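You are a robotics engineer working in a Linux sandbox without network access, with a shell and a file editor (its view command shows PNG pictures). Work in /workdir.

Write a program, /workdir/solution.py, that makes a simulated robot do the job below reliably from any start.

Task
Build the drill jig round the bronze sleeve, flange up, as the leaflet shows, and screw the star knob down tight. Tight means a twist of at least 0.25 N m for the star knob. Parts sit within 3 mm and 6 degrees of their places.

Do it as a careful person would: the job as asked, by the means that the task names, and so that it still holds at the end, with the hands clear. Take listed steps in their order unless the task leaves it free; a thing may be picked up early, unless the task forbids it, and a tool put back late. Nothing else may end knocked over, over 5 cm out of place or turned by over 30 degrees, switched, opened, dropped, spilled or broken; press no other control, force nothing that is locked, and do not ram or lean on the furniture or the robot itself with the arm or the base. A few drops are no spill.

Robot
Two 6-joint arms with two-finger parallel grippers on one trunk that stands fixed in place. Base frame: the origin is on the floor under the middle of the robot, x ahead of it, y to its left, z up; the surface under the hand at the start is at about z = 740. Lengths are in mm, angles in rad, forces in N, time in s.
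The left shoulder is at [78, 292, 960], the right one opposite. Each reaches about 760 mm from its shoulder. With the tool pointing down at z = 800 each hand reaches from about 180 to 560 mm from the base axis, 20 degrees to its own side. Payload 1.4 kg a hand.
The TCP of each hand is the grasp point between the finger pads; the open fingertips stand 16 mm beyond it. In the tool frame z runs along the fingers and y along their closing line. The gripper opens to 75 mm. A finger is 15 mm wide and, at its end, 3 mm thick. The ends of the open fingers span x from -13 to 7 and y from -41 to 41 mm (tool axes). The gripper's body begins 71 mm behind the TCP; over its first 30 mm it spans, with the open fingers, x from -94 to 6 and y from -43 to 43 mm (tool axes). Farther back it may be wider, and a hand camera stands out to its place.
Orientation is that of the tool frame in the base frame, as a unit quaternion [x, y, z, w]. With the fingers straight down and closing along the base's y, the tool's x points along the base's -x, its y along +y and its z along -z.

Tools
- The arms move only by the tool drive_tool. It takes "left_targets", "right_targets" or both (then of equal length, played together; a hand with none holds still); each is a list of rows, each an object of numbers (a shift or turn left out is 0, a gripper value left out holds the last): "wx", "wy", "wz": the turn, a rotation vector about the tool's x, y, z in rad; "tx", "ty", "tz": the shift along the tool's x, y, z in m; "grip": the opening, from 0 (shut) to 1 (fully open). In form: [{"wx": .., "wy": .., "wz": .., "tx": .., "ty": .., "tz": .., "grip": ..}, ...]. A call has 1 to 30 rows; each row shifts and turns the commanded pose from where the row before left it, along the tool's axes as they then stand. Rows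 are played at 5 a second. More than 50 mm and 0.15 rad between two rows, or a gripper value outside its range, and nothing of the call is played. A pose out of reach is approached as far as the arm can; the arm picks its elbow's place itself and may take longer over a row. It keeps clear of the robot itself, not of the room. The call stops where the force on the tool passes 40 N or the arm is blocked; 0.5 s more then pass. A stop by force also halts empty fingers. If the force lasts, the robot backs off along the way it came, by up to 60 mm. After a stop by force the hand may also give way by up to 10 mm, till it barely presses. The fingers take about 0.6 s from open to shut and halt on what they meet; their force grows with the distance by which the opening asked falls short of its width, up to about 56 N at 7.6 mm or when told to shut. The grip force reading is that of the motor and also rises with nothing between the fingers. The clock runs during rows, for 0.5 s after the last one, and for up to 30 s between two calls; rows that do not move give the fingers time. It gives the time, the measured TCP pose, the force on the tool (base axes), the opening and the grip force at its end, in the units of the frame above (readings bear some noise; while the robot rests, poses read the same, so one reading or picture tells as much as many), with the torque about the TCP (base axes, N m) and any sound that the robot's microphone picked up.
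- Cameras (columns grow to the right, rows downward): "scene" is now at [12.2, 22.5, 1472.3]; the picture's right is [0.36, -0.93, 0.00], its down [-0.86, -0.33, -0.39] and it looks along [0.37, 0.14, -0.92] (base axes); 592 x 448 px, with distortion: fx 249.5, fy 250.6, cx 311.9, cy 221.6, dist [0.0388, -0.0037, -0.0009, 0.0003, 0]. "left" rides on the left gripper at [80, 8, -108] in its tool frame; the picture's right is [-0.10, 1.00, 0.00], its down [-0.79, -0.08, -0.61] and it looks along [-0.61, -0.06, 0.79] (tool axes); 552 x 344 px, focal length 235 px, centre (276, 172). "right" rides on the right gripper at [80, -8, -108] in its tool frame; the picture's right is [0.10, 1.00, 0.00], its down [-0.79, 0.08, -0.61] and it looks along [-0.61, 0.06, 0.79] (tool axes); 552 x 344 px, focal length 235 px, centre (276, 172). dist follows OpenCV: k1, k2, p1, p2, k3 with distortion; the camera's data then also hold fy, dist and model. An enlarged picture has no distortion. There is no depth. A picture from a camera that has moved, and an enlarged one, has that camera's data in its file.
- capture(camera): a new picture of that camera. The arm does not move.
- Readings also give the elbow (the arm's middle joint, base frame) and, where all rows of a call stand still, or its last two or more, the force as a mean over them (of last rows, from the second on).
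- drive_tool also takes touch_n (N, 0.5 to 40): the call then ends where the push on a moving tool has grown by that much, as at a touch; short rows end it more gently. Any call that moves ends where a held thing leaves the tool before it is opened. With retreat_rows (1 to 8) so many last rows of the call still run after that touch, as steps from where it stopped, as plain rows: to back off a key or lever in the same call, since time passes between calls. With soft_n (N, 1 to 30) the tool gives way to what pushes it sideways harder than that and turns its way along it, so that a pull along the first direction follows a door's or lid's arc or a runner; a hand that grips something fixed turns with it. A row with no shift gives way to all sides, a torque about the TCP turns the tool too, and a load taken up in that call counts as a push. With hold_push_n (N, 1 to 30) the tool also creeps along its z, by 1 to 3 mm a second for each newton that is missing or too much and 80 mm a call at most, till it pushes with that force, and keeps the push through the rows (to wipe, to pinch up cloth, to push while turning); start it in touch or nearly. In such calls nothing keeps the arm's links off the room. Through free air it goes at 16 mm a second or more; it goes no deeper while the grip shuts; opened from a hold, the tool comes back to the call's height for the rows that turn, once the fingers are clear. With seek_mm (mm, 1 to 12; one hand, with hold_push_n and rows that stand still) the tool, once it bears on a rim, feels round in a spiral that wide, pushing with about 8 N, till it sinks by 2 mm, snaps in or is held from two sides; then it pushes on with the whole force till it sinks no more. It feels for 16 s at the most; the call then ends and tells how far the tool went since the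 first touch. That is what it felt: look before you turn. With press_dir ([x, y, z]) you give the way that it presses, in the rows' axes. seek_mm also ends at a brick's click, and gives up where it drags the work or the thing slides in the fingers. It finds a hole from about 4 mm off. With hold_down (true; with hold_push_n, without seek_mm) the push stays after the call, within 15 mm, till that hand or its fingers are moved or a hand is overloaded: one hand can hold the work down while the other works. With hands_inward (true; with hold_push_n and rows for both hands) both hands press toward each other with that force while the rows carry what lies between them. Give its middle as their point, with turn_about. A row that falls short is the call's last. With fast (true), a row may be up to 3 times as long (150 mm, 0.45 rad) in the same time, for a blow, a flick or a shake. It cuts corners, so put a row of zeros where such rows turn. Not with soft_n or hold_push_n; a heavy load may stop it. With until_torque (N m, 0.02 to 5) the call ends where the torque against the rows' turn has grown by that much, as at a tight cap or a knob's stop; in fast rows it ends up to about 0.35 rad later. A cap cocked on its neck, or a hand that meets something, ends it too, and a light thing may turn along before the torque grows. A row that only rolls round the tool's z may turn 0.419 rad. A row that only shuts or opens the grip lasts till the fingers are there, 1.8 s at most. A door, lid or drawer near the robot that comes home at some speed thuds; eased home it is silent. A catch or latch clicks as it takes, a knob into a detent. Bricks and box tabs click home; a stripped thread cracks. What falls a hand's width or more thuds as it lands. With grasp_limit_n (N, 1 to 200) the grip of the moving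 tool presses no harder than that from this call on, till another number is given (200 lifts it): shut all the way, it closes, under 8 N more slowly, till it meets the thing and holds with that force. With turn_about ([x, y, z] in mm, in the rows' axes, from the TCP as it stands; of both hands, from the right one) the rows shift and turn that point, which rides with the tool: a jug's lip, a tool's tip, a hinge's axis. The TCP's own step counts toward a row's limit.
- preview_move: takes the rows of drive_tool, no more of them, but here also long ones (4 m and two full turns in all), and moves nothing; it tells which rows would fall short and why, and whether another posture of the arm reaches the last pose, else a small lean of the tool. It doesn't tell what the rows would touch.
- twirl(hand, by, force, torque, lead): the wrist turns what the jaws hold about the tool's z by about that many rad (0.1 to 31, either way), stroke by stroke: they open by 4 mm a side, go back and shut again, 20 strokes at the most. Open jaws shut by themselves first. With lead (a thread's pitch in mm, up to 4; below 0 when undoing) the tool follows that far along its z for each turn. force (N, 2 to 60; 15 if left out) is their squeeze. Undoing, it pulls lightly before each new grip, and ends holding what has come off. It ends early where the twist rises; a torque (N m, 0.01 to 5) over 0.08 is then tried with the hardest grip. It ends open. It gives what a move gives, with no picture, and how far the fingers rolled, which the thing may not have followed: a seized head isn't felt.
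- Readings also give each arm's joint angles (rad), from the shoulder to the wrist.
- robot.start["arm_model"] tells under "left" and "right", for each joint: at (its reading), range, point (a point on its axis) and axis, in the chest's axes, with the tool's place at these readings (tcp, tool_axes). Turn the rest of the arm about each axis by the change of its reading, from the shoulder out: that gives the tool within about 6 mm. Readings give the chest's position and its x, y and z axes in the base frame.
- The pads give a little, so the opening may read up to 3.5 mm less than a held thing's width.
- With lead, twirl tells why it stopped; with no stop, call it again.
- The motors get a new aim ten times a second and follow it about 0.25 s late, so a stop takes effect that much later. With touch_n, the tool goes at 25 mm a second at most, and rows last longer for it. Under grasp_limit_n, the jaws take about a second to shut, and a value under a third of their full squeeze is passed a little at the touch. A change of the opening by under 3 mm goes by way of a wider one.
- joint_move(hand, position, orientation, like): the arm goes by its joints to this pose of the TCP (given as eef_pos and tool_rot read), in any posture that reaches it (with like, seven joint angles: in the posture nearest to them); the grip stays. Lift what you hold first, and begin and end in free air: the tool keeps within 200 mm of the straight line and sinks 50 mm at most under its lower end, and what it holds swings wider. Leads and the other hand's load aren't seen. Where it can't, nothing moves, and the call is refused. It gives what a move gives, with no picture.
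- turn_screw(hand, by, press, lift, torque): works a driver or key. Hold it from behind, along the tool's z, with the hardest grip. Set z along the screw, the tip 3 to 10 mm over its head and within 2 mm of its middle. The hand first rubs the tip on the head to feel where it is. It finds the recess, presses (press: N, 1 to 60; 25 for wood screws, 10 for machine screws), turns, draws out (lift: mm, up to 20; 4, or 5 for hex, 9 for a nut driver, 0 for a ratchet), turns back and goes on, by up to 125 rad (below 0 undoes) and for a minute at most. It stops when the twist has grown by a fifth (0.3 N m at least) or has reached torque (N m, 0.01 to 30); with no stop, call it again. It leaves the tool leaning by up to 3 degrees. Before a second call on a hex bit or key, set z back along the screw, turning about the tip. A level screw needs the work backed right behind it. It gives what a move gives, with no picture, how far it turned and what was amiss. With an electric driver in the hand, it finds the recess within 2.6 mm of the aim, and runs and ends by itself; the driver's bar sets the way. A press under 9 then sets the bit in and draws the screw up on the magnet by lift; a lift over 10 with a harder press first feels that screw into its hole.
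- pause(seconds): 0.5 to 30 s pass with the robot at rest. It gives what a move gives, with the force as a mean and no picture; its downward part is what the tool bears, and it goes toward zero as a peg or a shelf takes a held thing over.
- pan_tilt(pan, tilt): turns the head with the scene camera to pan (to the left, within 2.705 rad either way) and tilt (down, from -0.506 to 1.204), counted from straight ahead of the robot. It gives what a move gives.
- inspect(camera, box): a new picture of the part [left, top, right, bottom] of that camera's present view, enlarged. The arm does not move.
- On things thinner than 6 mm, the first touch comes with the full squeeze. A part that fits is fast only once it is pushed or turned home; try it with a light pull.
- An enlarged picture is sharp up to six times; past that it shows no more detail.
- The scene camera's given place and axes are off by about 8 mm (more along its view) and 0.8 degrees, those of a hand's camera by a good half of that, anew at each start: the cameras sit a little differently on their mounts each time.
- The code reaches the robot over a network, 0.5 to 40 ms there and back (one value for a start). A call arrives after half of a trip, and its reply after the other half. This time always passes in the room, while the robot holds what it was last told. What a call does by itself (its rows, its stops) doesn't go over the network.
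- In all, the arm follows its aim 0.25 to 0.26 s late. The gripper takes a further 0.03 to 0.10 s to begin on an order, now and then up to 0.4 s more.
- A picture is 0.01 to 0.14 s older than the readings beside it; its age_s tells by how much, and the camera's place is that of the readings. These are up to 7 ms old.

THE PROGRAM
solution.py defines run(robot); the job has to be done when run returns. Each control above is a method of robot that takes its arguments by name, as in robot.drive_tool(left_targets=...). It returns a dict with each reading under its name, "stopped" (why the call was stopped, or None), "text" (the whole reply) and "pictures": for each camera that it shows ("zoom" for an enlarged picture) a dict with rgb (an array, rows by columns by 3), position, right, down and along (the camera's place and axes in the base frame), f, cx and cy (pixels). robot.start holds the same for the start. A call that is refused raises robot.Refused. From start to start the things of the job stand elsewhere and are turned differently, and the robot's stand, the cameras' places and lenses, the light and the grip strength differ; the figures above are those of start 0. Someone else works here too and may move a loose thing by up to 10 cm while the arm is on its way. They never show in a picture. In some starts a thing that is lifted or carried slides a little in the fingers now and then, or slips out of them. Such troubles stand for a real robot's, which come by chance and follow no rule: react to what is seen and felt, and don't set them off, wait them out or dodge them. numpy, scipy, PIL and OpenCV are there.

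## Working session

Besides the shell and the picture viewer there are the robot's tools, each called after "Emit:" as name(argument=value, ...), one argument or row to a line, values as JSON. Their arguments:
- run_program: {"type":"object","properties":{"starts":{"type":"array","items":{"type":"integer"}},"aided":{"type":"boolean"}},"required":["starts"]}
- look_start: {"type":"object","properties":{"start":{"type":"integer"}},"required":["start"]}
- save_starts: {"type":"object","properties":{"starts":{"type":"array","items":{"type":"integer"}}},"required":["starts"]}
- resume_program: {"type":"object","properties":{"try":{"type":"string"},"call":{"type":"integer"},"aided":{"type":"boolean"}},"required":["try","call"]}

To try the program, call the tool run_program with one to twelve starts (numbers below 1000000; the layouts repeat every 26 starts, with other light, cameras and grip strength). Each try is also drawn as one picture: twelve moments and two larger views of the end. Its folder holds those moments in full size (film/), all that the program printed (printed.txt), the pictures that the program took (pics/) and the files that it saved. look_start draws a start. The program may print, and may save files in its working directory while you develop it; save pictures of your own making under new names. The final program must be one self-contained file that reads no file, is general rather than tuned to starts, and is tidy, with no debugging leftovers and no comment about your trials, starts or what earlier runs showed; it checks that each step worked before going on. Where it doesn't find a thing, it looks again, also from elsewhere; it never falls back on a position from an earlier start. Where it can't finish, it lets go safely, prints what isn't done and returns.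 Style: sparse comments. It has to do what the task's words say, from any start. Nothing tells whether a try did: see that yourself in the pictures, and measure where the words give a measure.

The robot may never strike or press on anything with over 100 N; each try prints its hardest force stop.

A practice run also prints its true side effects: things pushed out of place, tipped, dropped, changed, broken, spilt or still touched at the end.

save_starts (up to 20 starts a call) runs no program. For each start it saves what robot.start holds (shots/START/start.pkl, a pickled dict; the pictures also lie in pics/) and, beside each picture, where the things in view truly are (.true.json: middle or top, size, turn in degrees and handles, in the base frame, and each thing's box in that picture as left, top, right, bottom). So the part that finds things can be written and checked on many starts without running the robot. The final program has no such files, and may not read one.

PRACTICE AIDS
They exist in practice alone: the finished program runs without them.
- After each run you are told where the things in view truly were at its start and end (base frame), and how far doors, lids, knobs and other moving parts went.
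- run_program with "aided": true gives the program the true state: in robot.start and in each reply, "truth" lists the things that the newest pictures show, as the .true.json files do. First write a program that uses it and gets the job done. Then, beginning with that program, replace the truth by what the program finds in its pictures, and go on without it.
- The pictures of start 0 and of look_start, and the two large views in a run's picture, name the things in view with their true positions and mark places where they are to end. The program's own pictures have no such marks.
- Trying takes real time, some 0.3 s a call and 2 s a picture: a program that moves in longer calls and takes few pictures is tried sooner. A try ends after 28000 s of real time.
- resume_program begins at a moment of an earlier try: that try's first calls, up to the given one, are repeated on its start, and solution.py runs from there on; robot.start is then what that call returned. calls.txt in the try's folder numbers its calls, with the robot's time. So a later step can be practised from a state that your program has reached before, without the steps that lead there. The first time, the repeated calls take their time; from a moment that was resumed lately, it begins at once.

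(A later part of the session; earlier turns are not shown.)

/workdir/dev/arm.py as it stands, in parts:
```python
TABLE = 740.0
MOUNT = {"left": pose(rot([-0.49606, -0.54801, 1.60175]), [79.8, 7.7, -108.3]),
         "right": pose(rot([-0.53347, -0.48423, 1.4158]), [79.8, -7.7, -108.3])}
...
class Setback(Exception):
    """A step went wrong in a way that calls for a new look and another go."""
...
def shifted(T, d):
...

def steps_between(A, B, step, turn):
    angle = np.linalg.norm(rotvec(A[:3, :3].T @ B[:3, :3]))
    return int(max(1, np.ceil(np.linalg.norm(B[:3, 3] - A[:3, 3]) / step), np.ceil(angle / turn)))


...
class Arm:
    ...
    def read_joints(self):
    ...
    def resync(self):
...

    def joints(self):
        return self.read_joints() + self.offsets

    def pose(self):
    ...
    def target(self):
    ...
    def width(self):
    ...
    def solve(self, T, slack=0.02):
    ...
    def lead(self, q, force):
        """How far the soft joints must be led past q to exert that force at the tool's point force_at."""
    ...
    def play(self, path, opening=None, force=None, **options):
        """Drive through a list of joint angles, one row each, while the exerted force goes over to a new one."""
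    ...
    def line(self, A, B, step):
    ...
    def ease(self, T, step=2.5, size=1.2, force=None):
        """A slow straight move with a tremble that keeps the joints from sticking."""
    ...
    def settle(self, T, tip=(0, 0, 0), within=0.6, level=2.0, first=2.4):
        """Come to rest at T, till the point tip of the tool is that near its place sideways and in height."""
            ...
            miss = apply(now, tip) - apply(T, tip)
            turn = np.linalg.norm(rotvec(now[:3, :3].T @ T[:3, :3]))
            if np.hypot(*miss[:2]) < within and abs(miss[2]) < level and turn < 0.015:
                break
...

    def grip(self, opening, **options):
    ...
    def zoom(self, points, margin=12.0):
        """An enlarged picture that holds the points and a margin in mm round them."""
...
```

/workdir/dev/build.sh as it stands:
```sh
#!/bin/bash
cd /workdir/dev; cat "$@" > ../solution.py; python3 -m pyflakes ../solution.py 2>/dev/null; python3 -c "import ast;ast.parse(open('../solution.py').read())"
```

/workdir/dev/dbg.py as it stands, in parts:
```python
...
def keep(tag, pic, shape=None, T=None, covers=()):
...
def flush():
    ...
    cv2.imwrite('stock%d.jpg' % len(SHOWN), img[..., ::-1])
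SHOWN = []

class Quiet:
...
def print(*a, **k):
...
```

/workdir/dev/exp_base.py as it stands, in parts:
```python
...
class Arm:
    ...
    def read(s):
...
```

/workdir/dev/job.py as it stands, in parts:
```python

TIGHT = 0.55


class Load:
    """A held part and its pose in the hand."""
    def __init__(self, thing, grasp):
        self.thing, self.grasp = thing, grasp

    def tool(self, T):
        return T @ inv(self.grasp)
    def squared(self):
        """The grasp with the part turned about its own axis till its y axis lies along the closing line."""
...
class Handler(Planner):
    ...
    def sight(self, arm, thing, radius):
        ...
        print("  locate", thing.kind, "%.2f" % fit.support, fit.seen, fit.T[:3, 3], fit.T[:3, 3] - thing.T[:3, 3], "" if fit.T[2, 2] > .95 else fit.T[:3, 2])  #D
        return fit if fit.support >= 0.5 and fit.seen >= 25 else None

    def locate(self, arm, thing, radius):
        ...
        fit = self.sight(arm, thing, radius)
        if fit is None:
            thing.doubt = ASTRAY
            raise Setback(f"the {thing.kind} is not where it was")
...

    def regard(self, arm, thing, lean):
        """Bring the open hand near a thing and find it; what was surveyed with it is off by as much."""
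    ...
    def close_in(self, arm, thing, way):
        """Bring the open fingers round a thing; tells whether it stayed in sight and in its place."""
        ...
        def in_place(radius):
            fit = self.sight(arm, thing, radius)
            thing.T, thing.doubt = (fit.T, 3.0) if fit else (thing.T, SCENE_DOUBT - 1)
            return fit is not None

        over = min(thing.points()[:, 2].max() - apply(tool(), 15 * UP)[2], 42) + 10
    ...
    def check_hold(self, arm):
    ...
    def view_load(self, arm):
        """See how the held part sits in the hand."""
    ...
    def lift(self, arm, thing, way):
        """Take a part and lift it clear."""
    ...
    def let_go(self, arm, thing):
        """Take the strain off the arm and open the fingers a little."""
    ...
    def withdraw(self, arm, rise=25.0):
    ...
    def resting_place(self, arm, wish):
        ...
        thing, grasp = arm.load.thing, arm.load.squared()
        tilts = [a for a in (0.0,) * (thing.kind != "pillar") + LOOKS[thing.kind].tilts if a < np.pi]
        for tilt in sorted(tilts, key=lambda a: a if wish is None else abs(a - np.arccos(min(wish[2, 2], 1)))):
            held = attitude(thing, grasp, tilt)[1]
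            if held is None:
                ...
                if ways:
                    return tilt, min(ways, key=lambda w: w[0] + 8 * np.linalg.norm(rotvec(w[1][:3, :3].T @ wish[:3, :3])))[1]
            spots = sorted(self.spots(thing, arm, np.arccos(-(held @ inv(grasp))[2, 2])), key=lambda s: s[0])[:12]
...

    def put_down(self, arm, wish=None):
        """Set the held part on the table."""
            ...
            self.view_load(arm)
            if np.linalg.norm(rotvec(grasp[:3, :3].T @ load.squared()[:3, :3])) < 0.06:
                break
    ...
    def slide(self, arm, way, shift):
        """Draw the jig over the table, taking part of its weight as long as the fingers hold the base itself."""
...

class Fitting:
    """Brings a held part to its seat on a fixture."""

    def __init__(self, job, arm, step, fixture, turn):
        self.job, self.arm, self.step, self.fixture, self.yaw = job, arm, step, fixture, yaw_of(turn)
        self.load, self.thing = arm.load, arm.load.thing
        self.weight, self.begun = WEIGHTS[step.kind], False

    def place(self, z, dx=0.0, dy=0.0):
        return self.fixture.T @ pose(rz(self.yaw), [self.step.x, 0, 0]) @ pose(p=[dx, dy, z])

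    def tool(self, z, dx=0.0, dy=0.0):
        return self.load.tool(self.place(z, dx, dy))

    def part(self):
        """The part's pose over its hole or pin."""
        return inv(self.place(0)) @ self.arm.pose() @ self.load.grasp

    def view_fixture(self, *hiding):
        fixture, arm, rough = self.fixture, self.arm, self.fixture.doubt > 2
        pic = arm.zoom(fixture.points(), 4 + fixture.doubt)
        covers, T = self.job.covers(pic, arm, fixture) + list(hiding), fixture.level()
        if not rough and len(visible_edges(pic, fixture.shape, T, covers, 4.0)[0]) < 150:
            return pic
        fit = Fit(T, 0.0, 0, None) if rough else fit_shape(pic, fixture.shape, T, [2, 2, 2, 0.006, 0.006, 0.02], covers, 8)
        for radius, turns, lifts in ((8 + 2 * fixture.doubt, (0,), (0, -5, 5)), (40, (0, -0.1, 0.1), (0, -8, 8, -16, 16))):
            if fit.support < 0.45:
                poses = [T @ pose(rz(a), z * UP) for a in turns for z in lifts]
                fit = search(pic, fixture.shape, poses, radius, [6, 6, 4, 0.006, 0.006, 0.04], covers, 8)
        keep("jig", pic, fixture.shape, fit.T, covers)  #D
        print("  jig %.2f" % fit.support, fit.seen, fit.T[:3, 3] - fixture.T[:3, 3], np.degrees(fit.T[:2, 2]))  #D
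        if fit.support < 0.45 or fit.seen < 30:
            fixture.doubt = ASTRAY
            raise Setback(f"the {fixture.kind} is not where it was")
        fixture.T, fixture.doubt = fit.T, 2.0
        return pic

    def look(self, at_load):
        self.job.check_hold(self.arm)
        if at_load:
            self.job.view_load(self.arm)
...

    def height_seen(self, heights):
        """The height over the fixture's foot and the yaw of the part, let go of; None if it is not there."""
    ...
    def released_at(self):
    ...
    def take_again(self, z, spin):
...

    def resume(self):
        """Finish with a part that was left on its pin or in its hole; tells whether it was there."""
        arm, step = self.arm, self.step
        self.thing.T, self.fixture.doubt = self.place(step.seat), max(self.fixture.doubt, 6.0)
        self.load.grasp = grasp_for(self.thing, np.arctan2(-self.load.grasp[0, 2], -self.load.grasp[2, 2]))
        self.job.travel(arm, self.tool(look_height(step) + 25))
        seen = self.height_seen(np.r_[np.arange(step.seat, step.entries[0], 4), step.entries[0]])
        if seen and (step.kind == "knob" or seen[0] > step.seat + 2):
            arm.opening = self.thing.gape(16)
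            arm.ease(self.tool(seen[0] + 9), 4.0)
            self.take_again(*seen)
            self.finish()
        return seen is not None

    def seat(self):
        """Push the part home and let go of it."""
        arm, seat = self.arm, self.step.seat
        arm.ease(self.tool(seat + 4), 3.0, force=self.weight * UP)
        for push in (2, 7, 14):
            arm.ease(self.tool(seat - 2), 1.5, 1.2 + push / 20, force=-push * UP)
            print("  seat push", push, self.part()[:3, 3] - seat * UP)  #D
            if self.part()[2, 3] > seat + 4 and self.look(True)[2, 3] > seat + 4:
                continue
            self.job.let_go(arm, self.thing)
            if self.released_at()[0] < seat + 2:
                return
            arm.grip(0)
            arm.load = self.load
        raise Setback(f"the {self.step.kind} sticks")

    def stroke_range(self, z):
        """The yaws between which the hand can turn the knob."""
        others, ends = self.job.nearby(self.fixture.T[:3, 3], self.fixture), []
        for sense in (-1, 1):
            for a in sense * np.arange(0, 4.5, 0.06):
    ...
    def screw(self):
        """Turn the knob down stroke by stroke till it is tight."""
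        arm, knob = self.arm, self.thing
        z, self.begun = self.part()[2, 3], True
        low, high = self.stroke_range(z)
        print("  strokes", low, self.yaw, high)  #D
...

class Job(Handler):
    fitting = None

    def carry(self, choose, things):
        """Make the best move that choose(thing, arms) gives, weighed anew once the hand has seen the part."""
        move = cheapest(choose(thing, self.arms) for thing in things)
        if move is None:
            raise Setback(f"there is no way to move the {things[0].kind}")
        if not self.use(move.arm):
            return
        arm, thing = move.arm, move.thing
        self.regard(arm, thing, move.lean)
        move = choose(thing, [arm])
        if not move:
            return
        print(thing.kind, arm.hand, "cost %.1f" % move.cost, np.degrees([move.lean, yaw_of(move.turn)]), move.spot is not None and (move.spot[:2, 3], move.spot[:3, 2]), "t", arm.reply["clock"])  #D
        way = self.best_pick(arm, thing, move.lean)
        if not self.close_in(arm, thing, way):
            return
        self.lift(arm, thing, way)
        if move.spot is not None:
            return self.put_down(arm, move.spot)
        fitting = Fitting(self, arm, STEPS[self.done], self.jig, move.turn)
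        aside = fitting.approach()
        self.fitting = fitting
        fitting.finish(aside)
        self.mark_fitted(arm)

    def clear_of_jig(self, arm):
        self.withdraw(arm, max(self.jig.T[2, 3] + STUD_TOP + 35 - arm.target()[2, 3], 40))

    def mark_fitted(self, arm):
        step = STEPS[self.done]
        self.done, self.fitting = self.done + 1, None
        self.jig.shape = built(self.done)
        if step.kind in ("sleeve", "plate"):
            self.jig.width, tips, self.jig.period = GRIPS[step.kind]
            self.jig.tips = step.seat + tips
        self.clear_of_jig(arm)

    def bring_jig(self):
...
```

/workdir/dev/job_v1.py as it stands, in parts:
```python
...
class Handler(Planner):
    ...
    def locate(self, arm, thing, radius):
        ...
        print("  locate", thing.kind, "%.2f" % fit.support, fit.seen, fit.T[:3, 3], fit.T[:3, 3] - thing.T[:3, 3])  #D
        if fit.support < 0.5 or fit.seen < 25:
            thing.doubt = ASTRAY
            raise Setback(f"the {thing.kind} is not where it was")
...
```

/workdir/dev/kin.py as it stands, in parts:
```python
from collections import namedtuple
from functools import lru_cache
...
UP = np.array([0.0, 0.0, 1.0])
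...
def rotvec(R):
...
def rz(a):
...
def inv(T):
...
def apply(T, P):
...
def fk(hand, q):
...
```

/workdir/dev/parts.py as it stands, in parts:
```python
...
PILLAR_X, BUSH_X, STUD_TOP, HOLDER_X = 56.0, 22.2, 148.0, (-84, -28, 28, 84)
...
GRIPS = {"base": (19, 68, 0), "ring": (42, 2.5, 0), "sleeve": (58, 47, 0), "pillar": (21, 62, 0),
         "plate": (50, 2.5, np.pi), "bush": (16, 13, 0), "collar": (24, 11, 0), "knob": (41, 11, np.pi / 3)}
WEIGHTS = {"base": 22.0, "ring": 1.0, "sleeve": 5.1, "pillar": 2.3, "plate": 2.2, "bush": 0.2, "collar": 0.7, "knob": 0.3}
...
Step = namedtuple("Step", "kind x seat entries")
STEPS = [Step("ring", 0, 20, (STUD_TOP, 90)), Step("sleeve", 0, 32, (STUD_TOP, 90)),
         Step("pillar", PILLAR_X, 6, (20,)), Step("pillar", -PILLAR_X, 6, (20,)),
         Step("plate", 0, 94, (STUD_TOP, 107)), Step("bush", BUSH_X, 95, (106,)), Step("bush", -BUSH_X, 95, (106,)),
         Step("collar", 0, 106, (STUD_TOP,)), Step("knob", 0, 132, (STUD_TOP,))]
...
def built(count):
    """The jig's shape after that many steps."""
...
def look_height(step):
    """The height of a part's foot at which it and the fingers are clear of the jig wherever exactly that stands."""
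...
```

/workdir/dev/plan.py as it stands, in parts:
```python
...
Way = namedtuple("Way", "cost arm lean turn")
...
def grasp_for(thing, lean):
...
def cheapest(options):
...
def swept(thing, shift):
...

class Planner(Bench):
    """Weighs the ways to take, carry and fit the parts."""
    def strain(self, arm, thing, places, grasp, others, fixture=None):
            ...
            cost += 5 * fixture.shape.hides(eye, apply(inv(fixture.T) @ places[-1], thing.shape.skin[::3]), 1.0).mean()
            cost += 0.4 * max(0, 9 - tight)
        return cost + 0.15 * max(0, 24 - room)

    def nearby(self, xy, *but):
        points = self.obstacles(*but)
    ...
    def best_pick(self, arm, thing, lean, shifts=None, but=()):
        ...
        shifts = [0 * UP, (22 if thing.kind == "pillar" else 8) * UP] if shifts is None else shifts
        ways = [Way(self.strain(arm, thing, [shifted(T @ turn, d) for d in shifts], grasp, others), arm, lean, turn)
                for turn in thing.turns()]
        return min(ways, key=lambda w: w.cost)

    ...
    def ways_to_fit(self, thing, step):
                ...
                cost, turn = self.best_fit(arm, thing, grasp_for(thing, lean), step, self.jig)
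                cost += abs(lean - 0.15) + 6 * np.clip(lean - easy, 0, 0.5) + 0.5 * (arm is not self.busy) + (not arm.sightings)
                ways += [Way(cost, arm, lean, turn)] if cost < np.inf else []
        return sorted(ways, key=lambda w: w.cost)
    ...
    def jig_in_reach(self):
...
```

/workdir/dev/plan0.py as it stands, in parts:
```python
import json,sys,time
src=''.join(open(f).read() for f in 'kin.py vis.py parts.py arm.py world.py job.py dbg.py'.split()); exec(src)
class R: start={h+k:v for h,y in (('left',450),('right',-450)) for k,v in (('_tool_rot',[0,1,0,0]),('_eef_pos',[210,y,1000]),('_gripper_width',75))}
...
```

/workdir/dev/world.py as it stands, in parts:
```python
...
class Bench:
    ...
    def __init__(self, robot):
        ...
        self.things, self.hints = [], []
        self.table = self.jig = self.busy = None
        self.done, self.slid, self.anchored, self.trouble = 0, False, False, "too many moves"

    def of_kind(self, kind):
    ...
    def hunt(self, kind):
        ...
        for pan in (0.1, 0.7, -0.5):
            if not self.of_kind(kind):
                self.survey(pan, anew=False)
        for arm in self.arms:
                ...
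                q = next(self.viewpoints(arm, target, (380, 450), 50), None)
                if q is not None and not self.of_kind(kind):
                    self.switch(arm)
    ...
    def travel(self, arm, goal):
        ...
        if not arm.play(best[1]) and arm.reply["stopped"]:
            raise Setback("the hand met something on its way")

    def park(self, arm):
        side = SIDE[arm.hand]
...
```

```bash
cd /workdir/dev && cp job.py job_027.py && cp plan.py plan_027.py && python3 - <<'E'
def sub(path, pairs):
    s=open(path).read()
    for a,b in pairs:
        assert s.count(a)==1,(path,s.count(a),a)
        s=s.replace(a,b)
    open(path,'w').write(s)

sub('arm.py',[
("""def steps_between(A, B, step, turn):
    angle = np.linalg.norm(rotvec(A[:3, :3].T @ B[:3, :3]))
    return int(max(1, np.ceil(np.linalg.norm(B[:3, 3] - A[:3, 3]) / step), np.ceil(angle / turn)))
""","""def angle_between(A, B):
    return np.linalg.norm(rotvec(A[:3, :3].T @ B[:3, :3]))


def steps_between(A, B, step, turn):
    return int(max(1, np.ceil(np.linalg.norm(B[:3, 3] - A[:3, 3]) / step), np.ceil(angle_between(A, B) / turn)))
"""),
("""            turn = np.linalg.norm(rotvec(now[:3, :3].T @ T[:3, :3]))
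""","""            turn = angle_between(now, T)
"""),
("""    def joints(self):
""","""    def check_order(self):
        \"\"\"In free air the arm rests near its order; if it does not, a stop has left the robot with another one.\"\"\"
        free = fk(self.hand, self.read_joints() + self.lead(self.aim, self.force))
        if steps_between(self.order, free, 30, 0.08) > 1:
            print("ORDER", self.order[:3, 3] - free[:3, 3], angle_between(self.order, free))  #D
            self.order, self.trim = free, np.zeros(6)
            self.play([self.aim] * 4)

    def joints(self):
"""),
])
sub('world.py',[
("""            raise Setback("the hand met something on its way")
""","""            raise Setback("the hand met something on its way")
        arm.check_order()
"""),
("""        self.table = self.jig = self.busy = None
        self.done, self.slid, self.anchored, self.trouble = 0, False, False, "too many moves"
""","""        self.table = self.jig = self.busy = self.trying = self.trouble = None
        self.done, self.slid, self.anchored, self.pending = 0, False, False, False
        self.grudges = Counter()
"""),
("""            if not self.of_kind(kind):
                self.survey(pan, anew=False)""","""            if kind in self.missing():
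                self.survey(pan, anew=False)"""),
("""if q is not None and not self.of_kind(kind):""","""if q is not None and kind in self.missing():"""),
("""        if not self.of_kind(kind):
            raise Setback(f"the {kind} is nowhere""","""        if kind in self.missing():
            raise Setback(f"the {kind} is nowhere"""),
])
sub('kin.py',[("from collections import namedtuple","from collections import Counter, namedtuple")])
sub('plan.py',[
("""            cost += 0.4 * max(0, 9 - tight)
""","""            cost += 0.4 * max(0, 9 - tight)
        else:
            cost += 0.2 * max(0, 15 - gap_to_line(apply(tools[0], MOUNT[arm.hand][:3, 3]), own.mean(0), others))
"""),
("""class Planner(Bench):""","""def gap_to_line(a, b, points):
    share = np.clip((points - a) @ (b - a) / np.square(b - a).sum(), 0, 1)
    return np.linalg.norm(points - a - share[:, None] * (b - a), axis=1).min(initial=np.inf)


class Planner(Bench):"""),
("""        ways = [Way(self.strain(arm, thing, [shifted(T @ turn, d) for d in shifts], grasp, others), arm, lean, turn)
                for turn in thing.turns()]
""","""        grudge = self.grudges[thing.kind, arm.hand, lean]
        ways = [Way(grudge + self.strain(arm, thing, [shifted(T @ turn, d) for d in shifts], grasp, others), arm, lean, turn)
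                for turn in thing.turns()]
"""),
("""                cost += abs(lean - 0.15) + 6 * np.clip(lean - easy, 0, 0.5) + 0.5 * (arm is not self.busy) + (not arm.sightings)
""","""                cost += abs(lean - 0.15) + 6 * np.clip(lean - easy, 0, 0.5) + 4 * (step.kind == "bush" and lean > 0.55)
                cost += 0.5 * (arm is not self.busy) + (not arm.sightings)
"""),
])
sub('job.py',[
("""TIGHT = 0.55
""","""TIGHT, PATIENCE = 0.55, 20
PECKS = np.array([(0, 0), (-1.5, 0), (0.7, 1.3), (0.7, -1.3), (-0.8, 1.4), (-0.8, -1.4), (1.6, 0)])
"""),
("""        self.thing, self.grasp = thing, grasp

""","""        self.thing, self.grasp, self.stowings = thing, grasp, 0

"""),
("""        return fit if fit.support >= 0.5 and fit.seen >= 25 else None
""","""        return fit
"""),
("""        if fit is None:
            thing.doubt = ASTRAY""","""        if fit.support < 0.5 or fit.seen < 25:
            thing.doubt = ASTRAY"""),
("""            thing.T, thing.doubt = (fit.T, 3.0) if fit else (thing.T, SCENE_DOUBT - 1)
            return fit is not None
""","""            if fit.seen >= 25:
                thing.T, thing.doubt = (fit.T, 3.0) if fit.support >= 0.5 else (thing.T, SCENE_DOUBT - 1)
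            return fit.support >= 0.5 or fit.seen < 25
"""),
("""        tilts = [a for a in (0.0,) * (thing.kind != "pillar") + LOOKS[thing.kind].tilts if a < np.pi]
        for tilt in sorted(tilts, key=lambda a: a if wish is None else abs(a - np.arccos(min(wish[2, 2], 1)))):
""","""        wished = np.pi / 2 * (thing.kind == "pillar") if wish is None else np.arccos(min(wish[2, 2], 1))
        for tilt in sorted([0.0] + [a for a in LOOKS[thing.kind].tilts if a < np.pi], key=lambda a: abs(a - wished)):
"""),
("""key=lambda w: w[0] + 8 * np.linalg.norm(rotvec(w[1][:3, :3].T @ wish[:3, :3])))[1]""","""key=lambda w: w[0] + 8 * angle_between(w[1], wish))[1]"""),
("""            if np.linalg.norm(rotvec(grasp[:3, :3].T @ load.squared()[:3, :3])) < 0.06:""","""            if angle_between(grasp, load.squared()) < 0.06:"""),
])
s=open('job.py').read()
a=s.index("class Fitting:"); b=s.index("    def height_seen(self")
s=s[:a]+'''class Fitting:
    """Brings a held part to its seat on a fixture; turn is the one that suits the planned grasp."""

    def __init__(self, job, arm, load, step, fixture, turn, planned):
        self.job, self.arm, self.load, self.thing = job, arm, load, load.thing
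        self.step, self.fixture, self.yaw, self.planned = step, fixture, yaw_of(turn), planned
        self.weight = WEIGHTS[step.kind]

    def place(self, z, dx=0.0, dy=0.0):
        return self.fixture.T @ pose(rz(self.yaw), [self.step.x, 0, 0]) @ pose(p=[dx, dy, z])

    def tool(self, z, dx=0.0, dy=0.0):
        return self.load.tool(self.place(z, dx, dy))

    def part(self):
        """The part's pose over its hole or pin."""
        return inv(self.place(0)) @ self.arm.pose() @ self.load.grasp

    def view_fixture(self, *hiding):
        fixture, arm, rough = self.fixture, self.arm, self.fixture.doubt > 2
        pic = arm.zoom(fixture.points(), 4 + fixture.doubt)
        covers, T = self.job.covers(pic, arm, fixture) + list(hiding), fixture.level()
        fit = Fit(T, 0.0, 1000, None) if rough else fit_shape(pic, fixture.shape, T, [2, 2, 2, 0.006, 0.006, 0.02], covers, 8)
        if fit.seen < 60 or (fit.seen < 150 and fit.support < 0.45):
            return pic
        for radius, turns, lifts in ((8 + 2 * fixture.doubt, (0,), (0, -5, 5)), (40, (0, -0.1, 0.1), (0, -8, 8, -16, 16))):
            if fit.support < 0.45:
                poses = [T @ pose(rz(a), z * UP) for a in turns for z in lifts]
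                fit = search(pic, fixture.shape, poses, radius, [6, 6, 4, 0.006, 0.006, 0.04], covers, 8)
        keep("jig", pic, fixture.shape, fit.T, covers)  #D
        print("  jig %.2f" % fit.support, fit.seen, fit.T[:3, 3] - fixture.T[:3, 3], np.degrees(fit.T[:2, 2]))  #D
        if fit.support < 0.45 or fit.seen < 30:
            fixture.doubt = ASTRAY
            raise Setback(f"the {fixture.kind} is not where it was")
        fixture.T, fixture.doubt = fit.T, 2.0
        return pic

    def look(self, at_load):
        self.job.check_hold(self.arm)
        if at_load:
            self.job.view_load(self.arm)
        self.view_fixture()
        print("  part at", self.part()[:3, 3], np.degrees(rotvec(self.part()[:3, :3])))  #D
        return self.part()

    def hover(self, z, dy, within, at_load):
        """Come to rest with the part at that height; tells whether it is seen to be in line."""
        for _ in range(3):
            self.arm.settle(self.tool(z, 0, dy), self.load.grasp[:3, 3], 0.6 * within, first=1.3)
            D, at_load = self.look(at_load), False
            off = max(np.hypot(D[0, 3], D[1, 3] - dy) / within, angle_between(D, np.eye(4)) / 0.017)
            if off < 1 or self.swung():
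                break
        return off < 2.5

    def swung(self):
        """Whether the part has turned so far in the fingers that its way has to be planned anew."""
        return self.part()[2, 3] > self.step.entries[0] - 3 and angle_between(self.planned, self.load.grasp) > 0.07

    def aside(self):
        """The side from which a plate comes in, so that it does not hide the pins."""
        sides = (-1, 1) if self.step.kind == "plate" else (0,)
        return min(sides, key=lambda k: abs(np.linalg.norm(self.tool(0, 0, 60 * k)[:2, 3] - self.arm.shoulder) - 330))

    def approach(self):
        """Come to rest over the fixture."""
        arm, height = self.arm, look_height(self.step)
        for _ in range(3):
            if angle_between(self.planned, self.load.grasp) > 0.07:
                cost, turn = self.job.best_fit(arm, self.thing, self.load.grasp, self.step, self.fixture)
                print("  replanned", cost, np.degrees([angle_between(self.planned, self.load.grasp), yaw_of(turn)]))  #D
                if cost == np.inf:
                    raise Setback(f"the {self.step.kind} has turned in the fingers")
                self.yaw, self.planned = yaw_of(turn), self.load.grasp
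            places = [self.tool(height, 0, dy * self.aside()) for dy in (70, 55, 42)]
            over = next((T for T in places if arm.solve(T) is not None), places[-1])
            self.fixture.doubt = max(self.fixture.doubt, 4.0)
            self.job.travel(arm, over)
            arm.settle(over, self.load.grasp[:3, 3], 3.0, 4.0)
            self.look(True)
            if not self.swung():
                return

    def entered(self, entry):
        print("  pushed", self.part()[:3, 3] - entry * UP, self.arm.reply[self.arm.hand + "_contact_force"])  #D
        self.job.check_hold(self.arm)
        return self.part()[2, 3] < entry - 4.5 and np.hypot(*self.part()[:2, 3]) < 8

    def enter(self, entry):
        """Get past a height where a hole has to meet a pin, pecking round the place if need be."""
        arm = self.arm
        within = 2.0 if entry == STUD_TOP and self.step.kind in ("ring", "sleeve") else 1.0
        for attempt, peck in enumerate(PECKS):
            if self.swung():
                self.approach()
            far = self.part()[2, 3] > entry + 25
            if entry == STUD_TOP and self.aside():
                self.hover(entry + 9, 30 * self.aside(), 3.0, attempt > 0)
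            elif far:
                arm.ease(self.tool(entry + 10), 4.0, force=self.weight * UP)
            if not self.hover(entry + 4.5, 0, within, attempt > 0 or far) or self.swung():
                continue
            aim = peck - [1.2 * np.clip(self.load.lean(), -0.3, 0.7), 0]
            arm.settle(self.tool(entry - 1, *aim), self.load.grasp[:3, 3], 0.8 * within, 2.5, first=1.2)
            arm.ease(self.tool(entry - 3.5, *aim), 0.9)
            arm.ease(self.tool(entry - 6, *aim), 0.9, force=(self.weight - 3 - 0.5 * attempt) * UP)
            if self.entered(entry) or (self.look(True) is not None and self.entered(entry)):
                return
            arm.ease(self.tool(entry + 7, *aim), force=self.weight * UP)
        raise Setback(f"the {self.step.kind} does not go in")

    def finish(self):
        """From wherever over its seat the part is held."""
        for entry in self.step.entries:
            if self.part()[2, 3] > entry - 4.5:
                self.enter(entry)
        if self.step.kind == "knob":
            self.screw()
        else:
            self.seat()

'''+s[b:]
a=s.index("    def resume(self):"); b=s.index("    def stroke_range(")
s=s[:a]+'''    def resume(self):
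        """Finish with a part that may have been left on its pin or in its hole; tells whether it was there."""
        arm, step = self.arm, self.step
        self.thing.T, self.fixture.doubt, arm.opening = self.place(step.seat), max(self.fixture.doubt, 6.0), 75
        self.job.travel(arm, self.tool(look_height(step) + 15))
        seen = self.height_seen(np.r_[np.arange(step.seat, step.entries[0], 4), step.entries[0]])
        if seen is None:
            return False
        if step.kind == "knob" or seen[0] > step.seat + 2:
            arm.opening = self.thing.gape(16)
            arm.ease(self.tool(seen[0] + 9), 4.0)
            self.take_again(*seen)
            self.finish()
        return True

    def seat(self):
        """Push the part home and let go of it."""
        arm, seat = self.arm, self.step.seat
        arm.ease(self.tool(seat + 4), 3.0, force=self.weight * UP)
        for push in (2, 7, 14):
            arm.ease(self.tool(seat - 2), 1.5, 1.2 + push / 20, force=-push * UP)
            print("  seat push", push, self.part()[:3, 3] - seat * UP)  #D
            if self.part()[2, 3] > seat + 4 and self.look(True)[2, 3] > seat + 4:
                continue
            felt = self.part()[2, 3]
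            self.job.let_go(arm, self.thing)
            seen = self.released_at()[0]
            if min(seen, (seen + felt) / 2) < seat + 2:
                return
            arm.grip(0)
            arm.load = self.load
        raise Setback(f"the {self.step.kind} sticks")

'''+s[b:]
s=s.replace("""        z, self.begun = self.part()[2, 3], True
""","""        z, self.load.threaded = self.part()[2, 3], True
""")
s=s.replace("""        self.thing, self.grasp, self.stowings = thing, grasp, 0
""","""        self.thing, self.grasp, self.threaded, self.stowings = thing, grasp, False, 0

    def lean(self):
        return np.arctan2(-self.grasp[0, 2], -self.grasp[2, 2])
""")
a=s.index("class Job(Handler):")
s=s[:a]+'''class Job(Handler):
    def carry(self, choose, things):
        """Make the best move that choose(thing, arms) gives, weighed anew once the hand has seen the part."""
        moves = [choose(thing, self.arms) for thing in things]
        move = cheapest(m for m in moves if m and m.thing.lying()) or cheapest(moves)
        if move is None:
            raise Setback(f"there is no way to move the {things[0].kind}")
        if not self.use(move.arm):
            return
        arm, thing = move.arm, move.thing
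        self.trying = thing.kind, arm.hand, move.lean
        self.regard(arm, thing, move.lean)
        move = choose(thing, [arm])
        if not move:
            return
        print(thing.kind, arm.hand, "cost %.1f" % move.cost, np.degrees([move.lean, yaw_of(move.turn)]), move.spot is not None and (move.spot[:2, 3], move.spot[:3, 2]), "t", arm.reply["clock"])  #D
        self.trying, way = (thing.kind, arm.hand, move.lean), self.best_pick(arm, thing, move.lean)
        if not self.close_in(arm, thing, way):
            return
        self.pending = False
        self.lift(arm, thing, way)
        if move.spot is None:
            fitting = Fitting(self, arm, arm.load, STEPS[self.done], self.jig, move.turn, grasp_for(thing, move.lean))
            fitting.approach()
            self.pending = True
            fitting.finish()
            self.mark_fitted(arm)
        else:
            self.put_down(arm, move.spot)
        self.trying = None

    def clear_of_jig(self, arm):
        self.withdraw(arm, max(self.jig.T[2, 3] + STUD_TOP + 35 - arm.target()[2, 3], 40))

    def mark_fitted(self, arm):
        step = STEPS[self.done]
        self.done, self.pending = self.done + 1, False
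        self.jig.shape = built(self.done)
        if step.kind in ("sleeve", "plate"):
            self.jig.width, tips, self.jig.period = GRIPS[step.kind]
            self.jig.tips = step.seat + tips
        self.clear_of_jig(arm)

    def bring_jig(self):
        """Slide the jig to where the arms can work on it, after clearing its way."""
        plan = self.best_slide()
        if plan is None:
            self.anchored = True
            return
        shift, way, blockers = plan
        print("slide", shift, way.arm.hand, np.degrees([way.lean, yaw_of(way.turn)]), [t.kind for t in blockers])  #D
        if blockers:
            area = swept(self.jig, shift)
            return self.carry(lambda thing, arms: self.best_clearing(thing, arms, area), blockers)
        if self.use(way.arm):
            self.regard(way.arm, self.jig, way.lean)
            if self.close_in(way.arm, self.jig, way):
                self.slide(way.arm, way, shift)

    def advance(self):
        if self.trying:
            self.grudges[self.trying], self.trying = self.grudges[self.trying] + 1.5, None
        step = STEPS[self.done]
        if step.kind in self.missing():
            self.hunt(step.kind)
        if not self.anchored and not self.jig_in_reach():
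            return self.bring_jig()
        self.carry(lambda thing, arms: self.best_move(step, thing, arms), self.of_kind(step.kind))

    def resume(self):
        """See whether the part that was being fitted has stayed on the jig, and if so finish with it."""
        step = STEPS[self.done]
        thing, things = Thing(step.kind, np.eye(4)), self.things
        self.things = [t for t in things if t.kind != step.kind or np.hypot(*(t.middle() - self.jig.middle())[:2]) > 130]
        way = cheapest(self.ways_to_fit(thing, step))
        if way is not None:
            self.use(way.arm)
            grasp = grasp_for(thing, way.lean)
            if Fitting(self, way.arm, Load(thing, grasp), step, self.jig, way.turn, grasp).resume():
                self.mark_fitted(way.arm)
                return self.survey()
        self.things = things

    def stow(self, arm):
        """Put the held part back on the table, or a pillar in its holder."""
        load, thing = arm.load, arm.load.thing
        thing.T, load.stowings = arm.pose() @ load.grasp, load.stowings + 1
        if self.pending or load.stowings > 1:
            self.pending = False
            rise = max(self.jig.T[2, 3] + STUD_TOP + 12 - thing.T[2, 3], 5)
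            arm.ease(shifted(arm.pose(), rise * UP), 3.0, force=WEIGHTS[thing.kind] * UP)
        steps = [Step("pillar", x, 6, (20,)) for x in HOLDER_X if thing.kind == "pillar" and load.stowings == 1]
        best = cheapest((*self.best_fit(arm, thing, load.grasp, step, holder), step, holder)
                        for holder in self.of_kind("holder") for step in steps)
        if best is None:
            return self.put_down(arm)
        fitting = Fitting(self, arm, load, best[2], best[3], best[1], load.grasp)
        fitting.approach()
        fitting.finish()
        self.withdraw(arm, 55)

    def empty_hands(self):
        for arm in self.arms:
            load, arm.load = arm.load, None
            if load:
                arm.play([arm.aim] * 5)
            if load and arm.width() > load.thing.width - 6:
                arm.load = load
                if load.threaded:
                    self.let_go(arm, load.thing)
                else:
                    self.stow(arm)
            arm.force = np.zeros(3)
        if self.pending and self.busy.target()[2, 3] < TABLE + STUD_TOP + 60:
            self.busy.grip(min(GRIPS[STEPS[self.done].kind][0] + 9, 75))
            self.clear_of_jig(self.busy)

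    def take_bearings(self):
        self.empty_hands()
        self.survey()
        if "base" in self.missing():
            self.hunt("base")
        if self.pending:
            self.resume()

    def attempt(self, action):
        """Tells whether the action went well."""
        try:
            action()
        except (Setback, self.robot.Refused) as trouble:
            print("SETBACK", trouble, self.busy and self.busy.reply["clock"])  #D
            self.trouble = trouble
            for arm in self.arms if not isinstance(trouble, Setback) else ():
                arm.resync()
            return False
        finally:  #D
            flush()  #D
        return True

    def work(self):
        well, rounds = False, 0
        while self.done < len(STEPS) and rounds < PATIENCE:
            before = self.done
            well = self.attempt(self.advance if well else self.take_bearings)
            rounds = 0 if self.done > before else rounds + (1 if well else 2)
            if max(a.reply["clock"] for a in self.arms) > CAP: break  #D
        if self.done < len(STEPS):
            print(f"Not done ({self.trouble or 'no progress'}):", ", ".join(step.kind for step in STEPS[self.done:]))
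        any(self.attempt(self.empty_hands) for _ in range(3))
        for arm in self.arms:
            self.attempt(lambda: self.park(arm))


def run(robot):
    Job(robot).work()
'''
s=s.replace("TIGHT, PATIENCE = 0.55, 20","TIGHT, PATIENCE = 0.55, 45")
open('job.py','w').write(s)
s=open('dbg.py').read()
s=s.replace("SHOWN = []","SHOWN = []\nCAP, PATIENCE = 3600, 24")
open('dbg.py','w').write(s)
E
./build.sh $(cat files.txt); cat /tmp/sv2.out
```

```text
027_start30 14s 1  [] [] bas:0.82/0.84 hol:0.69/0.87 pla:0.80/0.86 sle:0.75/0.87 kno:0.88/0.87 rin:0.81/0.75 pil:0.69/0.73 pil:0.73/0.54 col:0.74/0.56 bus:0.71/0.87 bus:0.73/0.86
027_start31 13s 1  [] [] bas:0.85/0.83 hol:0.74/0.86 pla:0.82/0.83 sle:0.80/0.87 kno:0.90/0.86 rin:0.83/0.64 pil:0.77/0.75 pil:0.80/0.69 col:0.78/0.60 col:0.54/0.32(0.0) bus:0.80/0.87 bus:0.76/0.87
027_start32 13s 1  [] [] bas:0.83/0.85 hol:0.70/0.87 pla:0.77/0.86 sle:0.74/0.87 kno:0.90/0.87 rin:0.81/0.76 pil:0.71/0.74 pil:0.73/0.66 col:0.75/0.57 col:0.59/0.31(-0.0) bus:0.75/0.87 bus:0.73/0.86
027_start33 14s 1  [] [] bas:0.82/0.86 hol:0.72/0.87 pla:0.83/0.81 sle:0.78/0.87 kno:0.89/0.87 rin:0.82/0.72 pil:0.78/0.76 pil:0.80/0.62 col:0.76/0.58 col:0.50/0.41(0.0) bus:0.78/0.87 bus:0.74/0.86
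```

```bash
cd /workdir/dev && python3 - <<'E'
s=open('job.py').read()
a=s.index("    def enter(self, entry):"); b=s.index("    def finish(self):")
s=s[:a]+'''    def enter(self, entry):
        """Get past a height where a hole has to meet a pin, pecking round the place if need be."""
        arm, pecks = self.arm, 0
        within = 2.0 if entry == STUD_TOP and self.step.kind in ("ring", "sleeve") else 1.0
        for attempt in range(len(PECKS)):
            if self.swung():
                self.approach()
            far = self.part()[2, 3] > entry + 25
            if entry == STUD_TOP and self.aside():
                self.hover(entry + 9, 30 * self.aside(), 3.0, attempt > 0)
            elif far:
                arm.ease(self.tool(entry + 10), 4.0, force=self.weight * UP)
            if not self.hover(entry + 4.5, 0, within, attempt > 0 or far) or self.swung():
                continue
            aim, pecks = PECKS[pecks] - [1.2 * np.clip(self.load.lean(), -0.3, 0.7), 0], pecks + 1
            arm.settle(self.tool(entry - 1, *aim), self.load.grasp[:3, 3], 0.8 * within, 2.5, first=1.2)
            arm.ease(self.tool(entry - 3.5, *aim), 0.9)
            arm.ease(self.tool(entry - 6, *aim), 0.9, force=(self.weight - 2.5 - 0.5 * pecks) * UP)
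            if not self.entered(entry):
                self.look(True)
            if self.entered(entry):
                return
            arm.ease(self.tool(entry + 7, *aim), force=self.weight * UP)
        raise Setback(f"the {self.step.kind} does not go in")

'''+s[b:]
s=s.replace("""        print("  pushed", self.part()[:3, 3] - entry * UP, self.arm.reply[self.arm.hand + "_contact_force"])  #D
""","")
s=s.replace("""            if not self.entered(entry):
                self.look(True)
""","""            print("  pushed", self.part()[:3, 3] - entry * UP, arm.reply[arm.hand + "_contact_force"], aim)  #D
            if not self.entered(entry):
                self.look(True)
""")
open('job.py','w').write(s)
E
./build.sh $(cat files.txt); cat /tmp/sv2.out
```

```text
027_start30 14s 1  [] [] bas:0.82/0.84 hol:0.69/0.87 pla:0.80/0.86 sle:0.75/0.87 kno:0.88/0.87 rin:0.81/0.75 pil:0.69/0.73 pil:0.73/0.54 col:0.74/0.56 bus:0.71/0.87 bus:0.73/0.86
027_start31 13s 1  [] [] bas:0.85/0.83 hol:0.74/0.86 pla:0.82/0.83 sle:0.80/0.87 kno:0.90/0.86 rin:0.83/0.64 pil:0.77/0.75 pil:0.80/0.69 col:0.78/0.60 col:0.54/0.32(0.0) bus:0.80/0.87 bus:0.76/0.87
027_start32 13s 1  [] [] bas:0.83/0.85 hol:0.70/0.87 pla:0.77/0.86 sle:0.74/0.87 kno:0.90/0.87 rin:0.81/0.76 pil:0.71/0.74 pil:0.73/0.66 col:0.75/0.57 col:0.59/0.31(-0.0) bus:0.75/0.87 bus:0.73/0.86
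027_start33 14s 1  [] [] bas:0.82/0.86 hol:0.72/0.87 pla:0.83/0.81 sle:0.78/0.87 kno:0.89/0.87 rin:0.82/0.72 pil:0.78/0.76 pil:0.80/0.62 col:0.76/0.58 col:0.50/0.41(0.0) bus:0.78/0.87 bus:0.74/0.86
027_start34 15s 1  [] [] bas:0.81/0.86 hol:0.74/0.87 pla:0.81/0.80 sle:0.76/0.87 kno:0.87/0.87 rin:0.53/0.57(-0.0) rin:0.80/0.67 pil:0.71/0.78 pil:0.78/0.66 col:0.78/0.48 bus:0.71/0.85 bus:0.74/0.85
027_start35 16s 1  [] [] bas:0.85/0.83 hol:0.72/0.86 pla:0.80/0.80 sle:0.75/0.86 kno:0.86/0.86 rin:0.72/0.68 pil:0.62/0.79 pil:0.63/0.64 col:0.70/0.53 bus:0.61/0.85 bus:0.64/0.84
```

Emit:
run_program(
  starts=[29,37],
)

```text
start 29: the program ran to its end; ended at 1376 s after 612 calls; force stops 0; side effects: none; picture: runs/030_start29/film.png
truly, at the start (base frame, mm): jig base middle [437.0, 110.0, 814.0], turned -175.0 degrees; rest ring middle [284.0, 372.0, 746.0], turned 130.0 degrees; bronze sleeve middle [509.0, 446.0, 771.0], turned -134.0 degrees; guide pillar middle [494.0, -25.0, 796.0], turned -86.0 degrees; drill bush middle [594.0, 103.0, 752.0], turned -163.0 degrees; guide pillar middle [498.0, -81.0, 796.0], turned -86.0 degrees; drill bush middle [428.0, -10.0, 752.0], turned -56.0 degrees; bush plate middle [393.0, 528.0, 746.0], turned -79.0 degrees; clamping collar middle [510.0, 228.0, 753.0], turned -126.0 degrees; star knob middle [307.0, -33.0, 753.0], turned -55.0 degrees; pillar holder middle [500.0, -109.0, 750.0], turned -86.0 degrees
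truly, at the end (base frame, mm): jig base middle [399.0, 198.0, 814.0], turned -175.0 degrees; rest ring middle [399.0, 198.0, 766.0], turned 136.0 degrees; bronze sleeve middle [399.0, 198.0, 803.0], turned -172.0 degrees; guide pillar middle [455.0, 203.0, 796.0], turned -130.0 degrees; drill bush middle [376.0, 195.0, 847.0], turned -159.0 degrees; guide pillar middle [343.0, 193.0, 796.0], turned -55.0 degrees; drill bush middle [421.0, 200.0, 847.0], turned 26.0 degrees; bush plate middle [398.0, 198.0, 840.0], turned -175.0 degrees; clamping collar middle [398.0, 198.0, 859.0], turned -105.0 degrees; star knob middle [399.0, 198.0, 885.0], turned -7.0 degrees

start 37: the program ran to its end; ended at 1581 s after 706 calls; force stops 1, the hardest at 40 N; side effects: none; picture: runs/030_start37/film.png
truly, at the start (base frame, mm): jig base middle [461.0, 186.0, 814.0], turned -35.0 degrees; rest ring middle [332.0, 323.0, 746.0], turned 63.0 degrees; bronze sleeve middle [363.0, 551.0, 771.0], turned -127.0 degrees; guide pillar middle [612.0, 165.0, 796.0], turned -83.0 degrees; drill bush middle [335.0, 51.0, 752.0], turned -117.0 degrees; guide pillar middle [619.0, 109.0, 796.0], turned -83.0 degrees; drill bush middle [538.0, -18.0, 752.0], turned -75.0 degrees; bush plate middle [580.0, 507.0, 746.0], turned 94.0 degrees; clamping collar middle [478.0, 340.0, 753.0], turned 165.0 degrees; star knob middle [422.0, -27.0, 753.0], turned 168.0 degrees
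truly, at the end (base frame, mm): jig base middle [382.0, 163.0, 814.0], turned -35.0 degrees; rest ring middle [382.0, 163.0, 766.0], turned -1.0 degrees; bronze sleeve middle [381.0, 163.0, 803.0], turned 168.0 degrees; guide pillar middle [335.0, 195.0, 796.0], turned -95.0 degrees; drill bush middle [362.0, 176.0, 847.0], turned -108.0 degrees; guide pillar middle [428.0, 131.0, 796.0], turned -4.0 degrees; drill bush middle [400.0, 150.0, 847.0], turned -110.0 degrees; bush plate middle [381.0, 163.0, 840.0], turned 146.0 degrees; clamping collar middle [382.0, 163.0, 859.0], turned 130.0 degrees; star knob middle [382.0, 163.0, 885.0], turned -63.0 degrees
```

```bash
cd /workdir/runs; grep -n "STOP\|ORDER\|SETBACK\|replanned\|tight travel\|TRACE\|cost\|^slide" 030_start37/log.txt | cut -c1-220; echo; grep -n "STOP\|ORDER\|SETBACK\|replanned\|tight travel\|TRACE\|cost\|^slide" 030_start29/log.txt | cut -c1-220; grep -c pushed 030_*/log.txt
```

```text
2:slide [-79.52 -25.24   0.  ] left [  10. -165.] []
11:slide [-79.52 -25.24   0.  ] left [  10. -165.] []
23:ring left cost 1.4 [-13. 150.] False t 142.2
43:sleeve left cost 0.0 [  10. -165.] False t 234.8
63:pillar left cost 0.6 [  28. -165.] False t 327.4
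84:pillar left cost 2.8 [ 36. -90.] False t 437.7
107:plate left cost 4.0 [-13. 180.] False t 564.9
109:STOP 605.1 stopped in row 2 (left hand): the force on the tool passed its limit at 40 N (the readings are from after the stop); the commanded pose is now the measured one []
136:bush left cost 3.1 [ 28. 180.] False t 732.4
157:bush left cost 4.2 [ 28. -30.] (array([420., 425.]), array([0., 0., 1.])) t 815.9
173:bush left cost 0.4 [  0. 150.] False t 909.2
192:collar left cost 1.0 [ 10. 180.] False t 985.4
210:knob left cost 0.6 [   0. -120.] False t 1061.0
297:STOP 1555.9 stopped in row 9 (left hand): the torque grew by the amount asked; the commanded pose is now the measured one []

2:slide [-71.16  -0.02   0.  ] left [ 10. -30.] []
18:ring left cost 1.4 [-13.  15.] False t 131.2
40:sleeve left cost 0.0 [ 10. -30.] False t 224.2
61:pillar left cost 1.3 [-13.  30.] False t 319.9
84:pillar left cost 0.9 [ 28. -15.] False t 437.7
103:plate left cost 0.2 [10.  0.] False t 540.7
124:bush left cost 0.9 [  0. -15.] False t 638.7
141:bush left cost 2.8 [28.  0.] False t 710.6
162:collar left cost 2.2 [0. 0.] False t 798.0
178:knob left cost 0.2 [ 0. 15.] False t 882.5
262:STOP 1353.6 stopped in row 13 (left hand): the torque grew by the amount asked; the commanded pose is now the measured one []
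265:STOP 1357.7 stopped in row 5 (left hand): the torque grew by the amount asked; the commanded pose is now the measured one []
030_start29/log.txt:12
030_start37/log.txt:12
```

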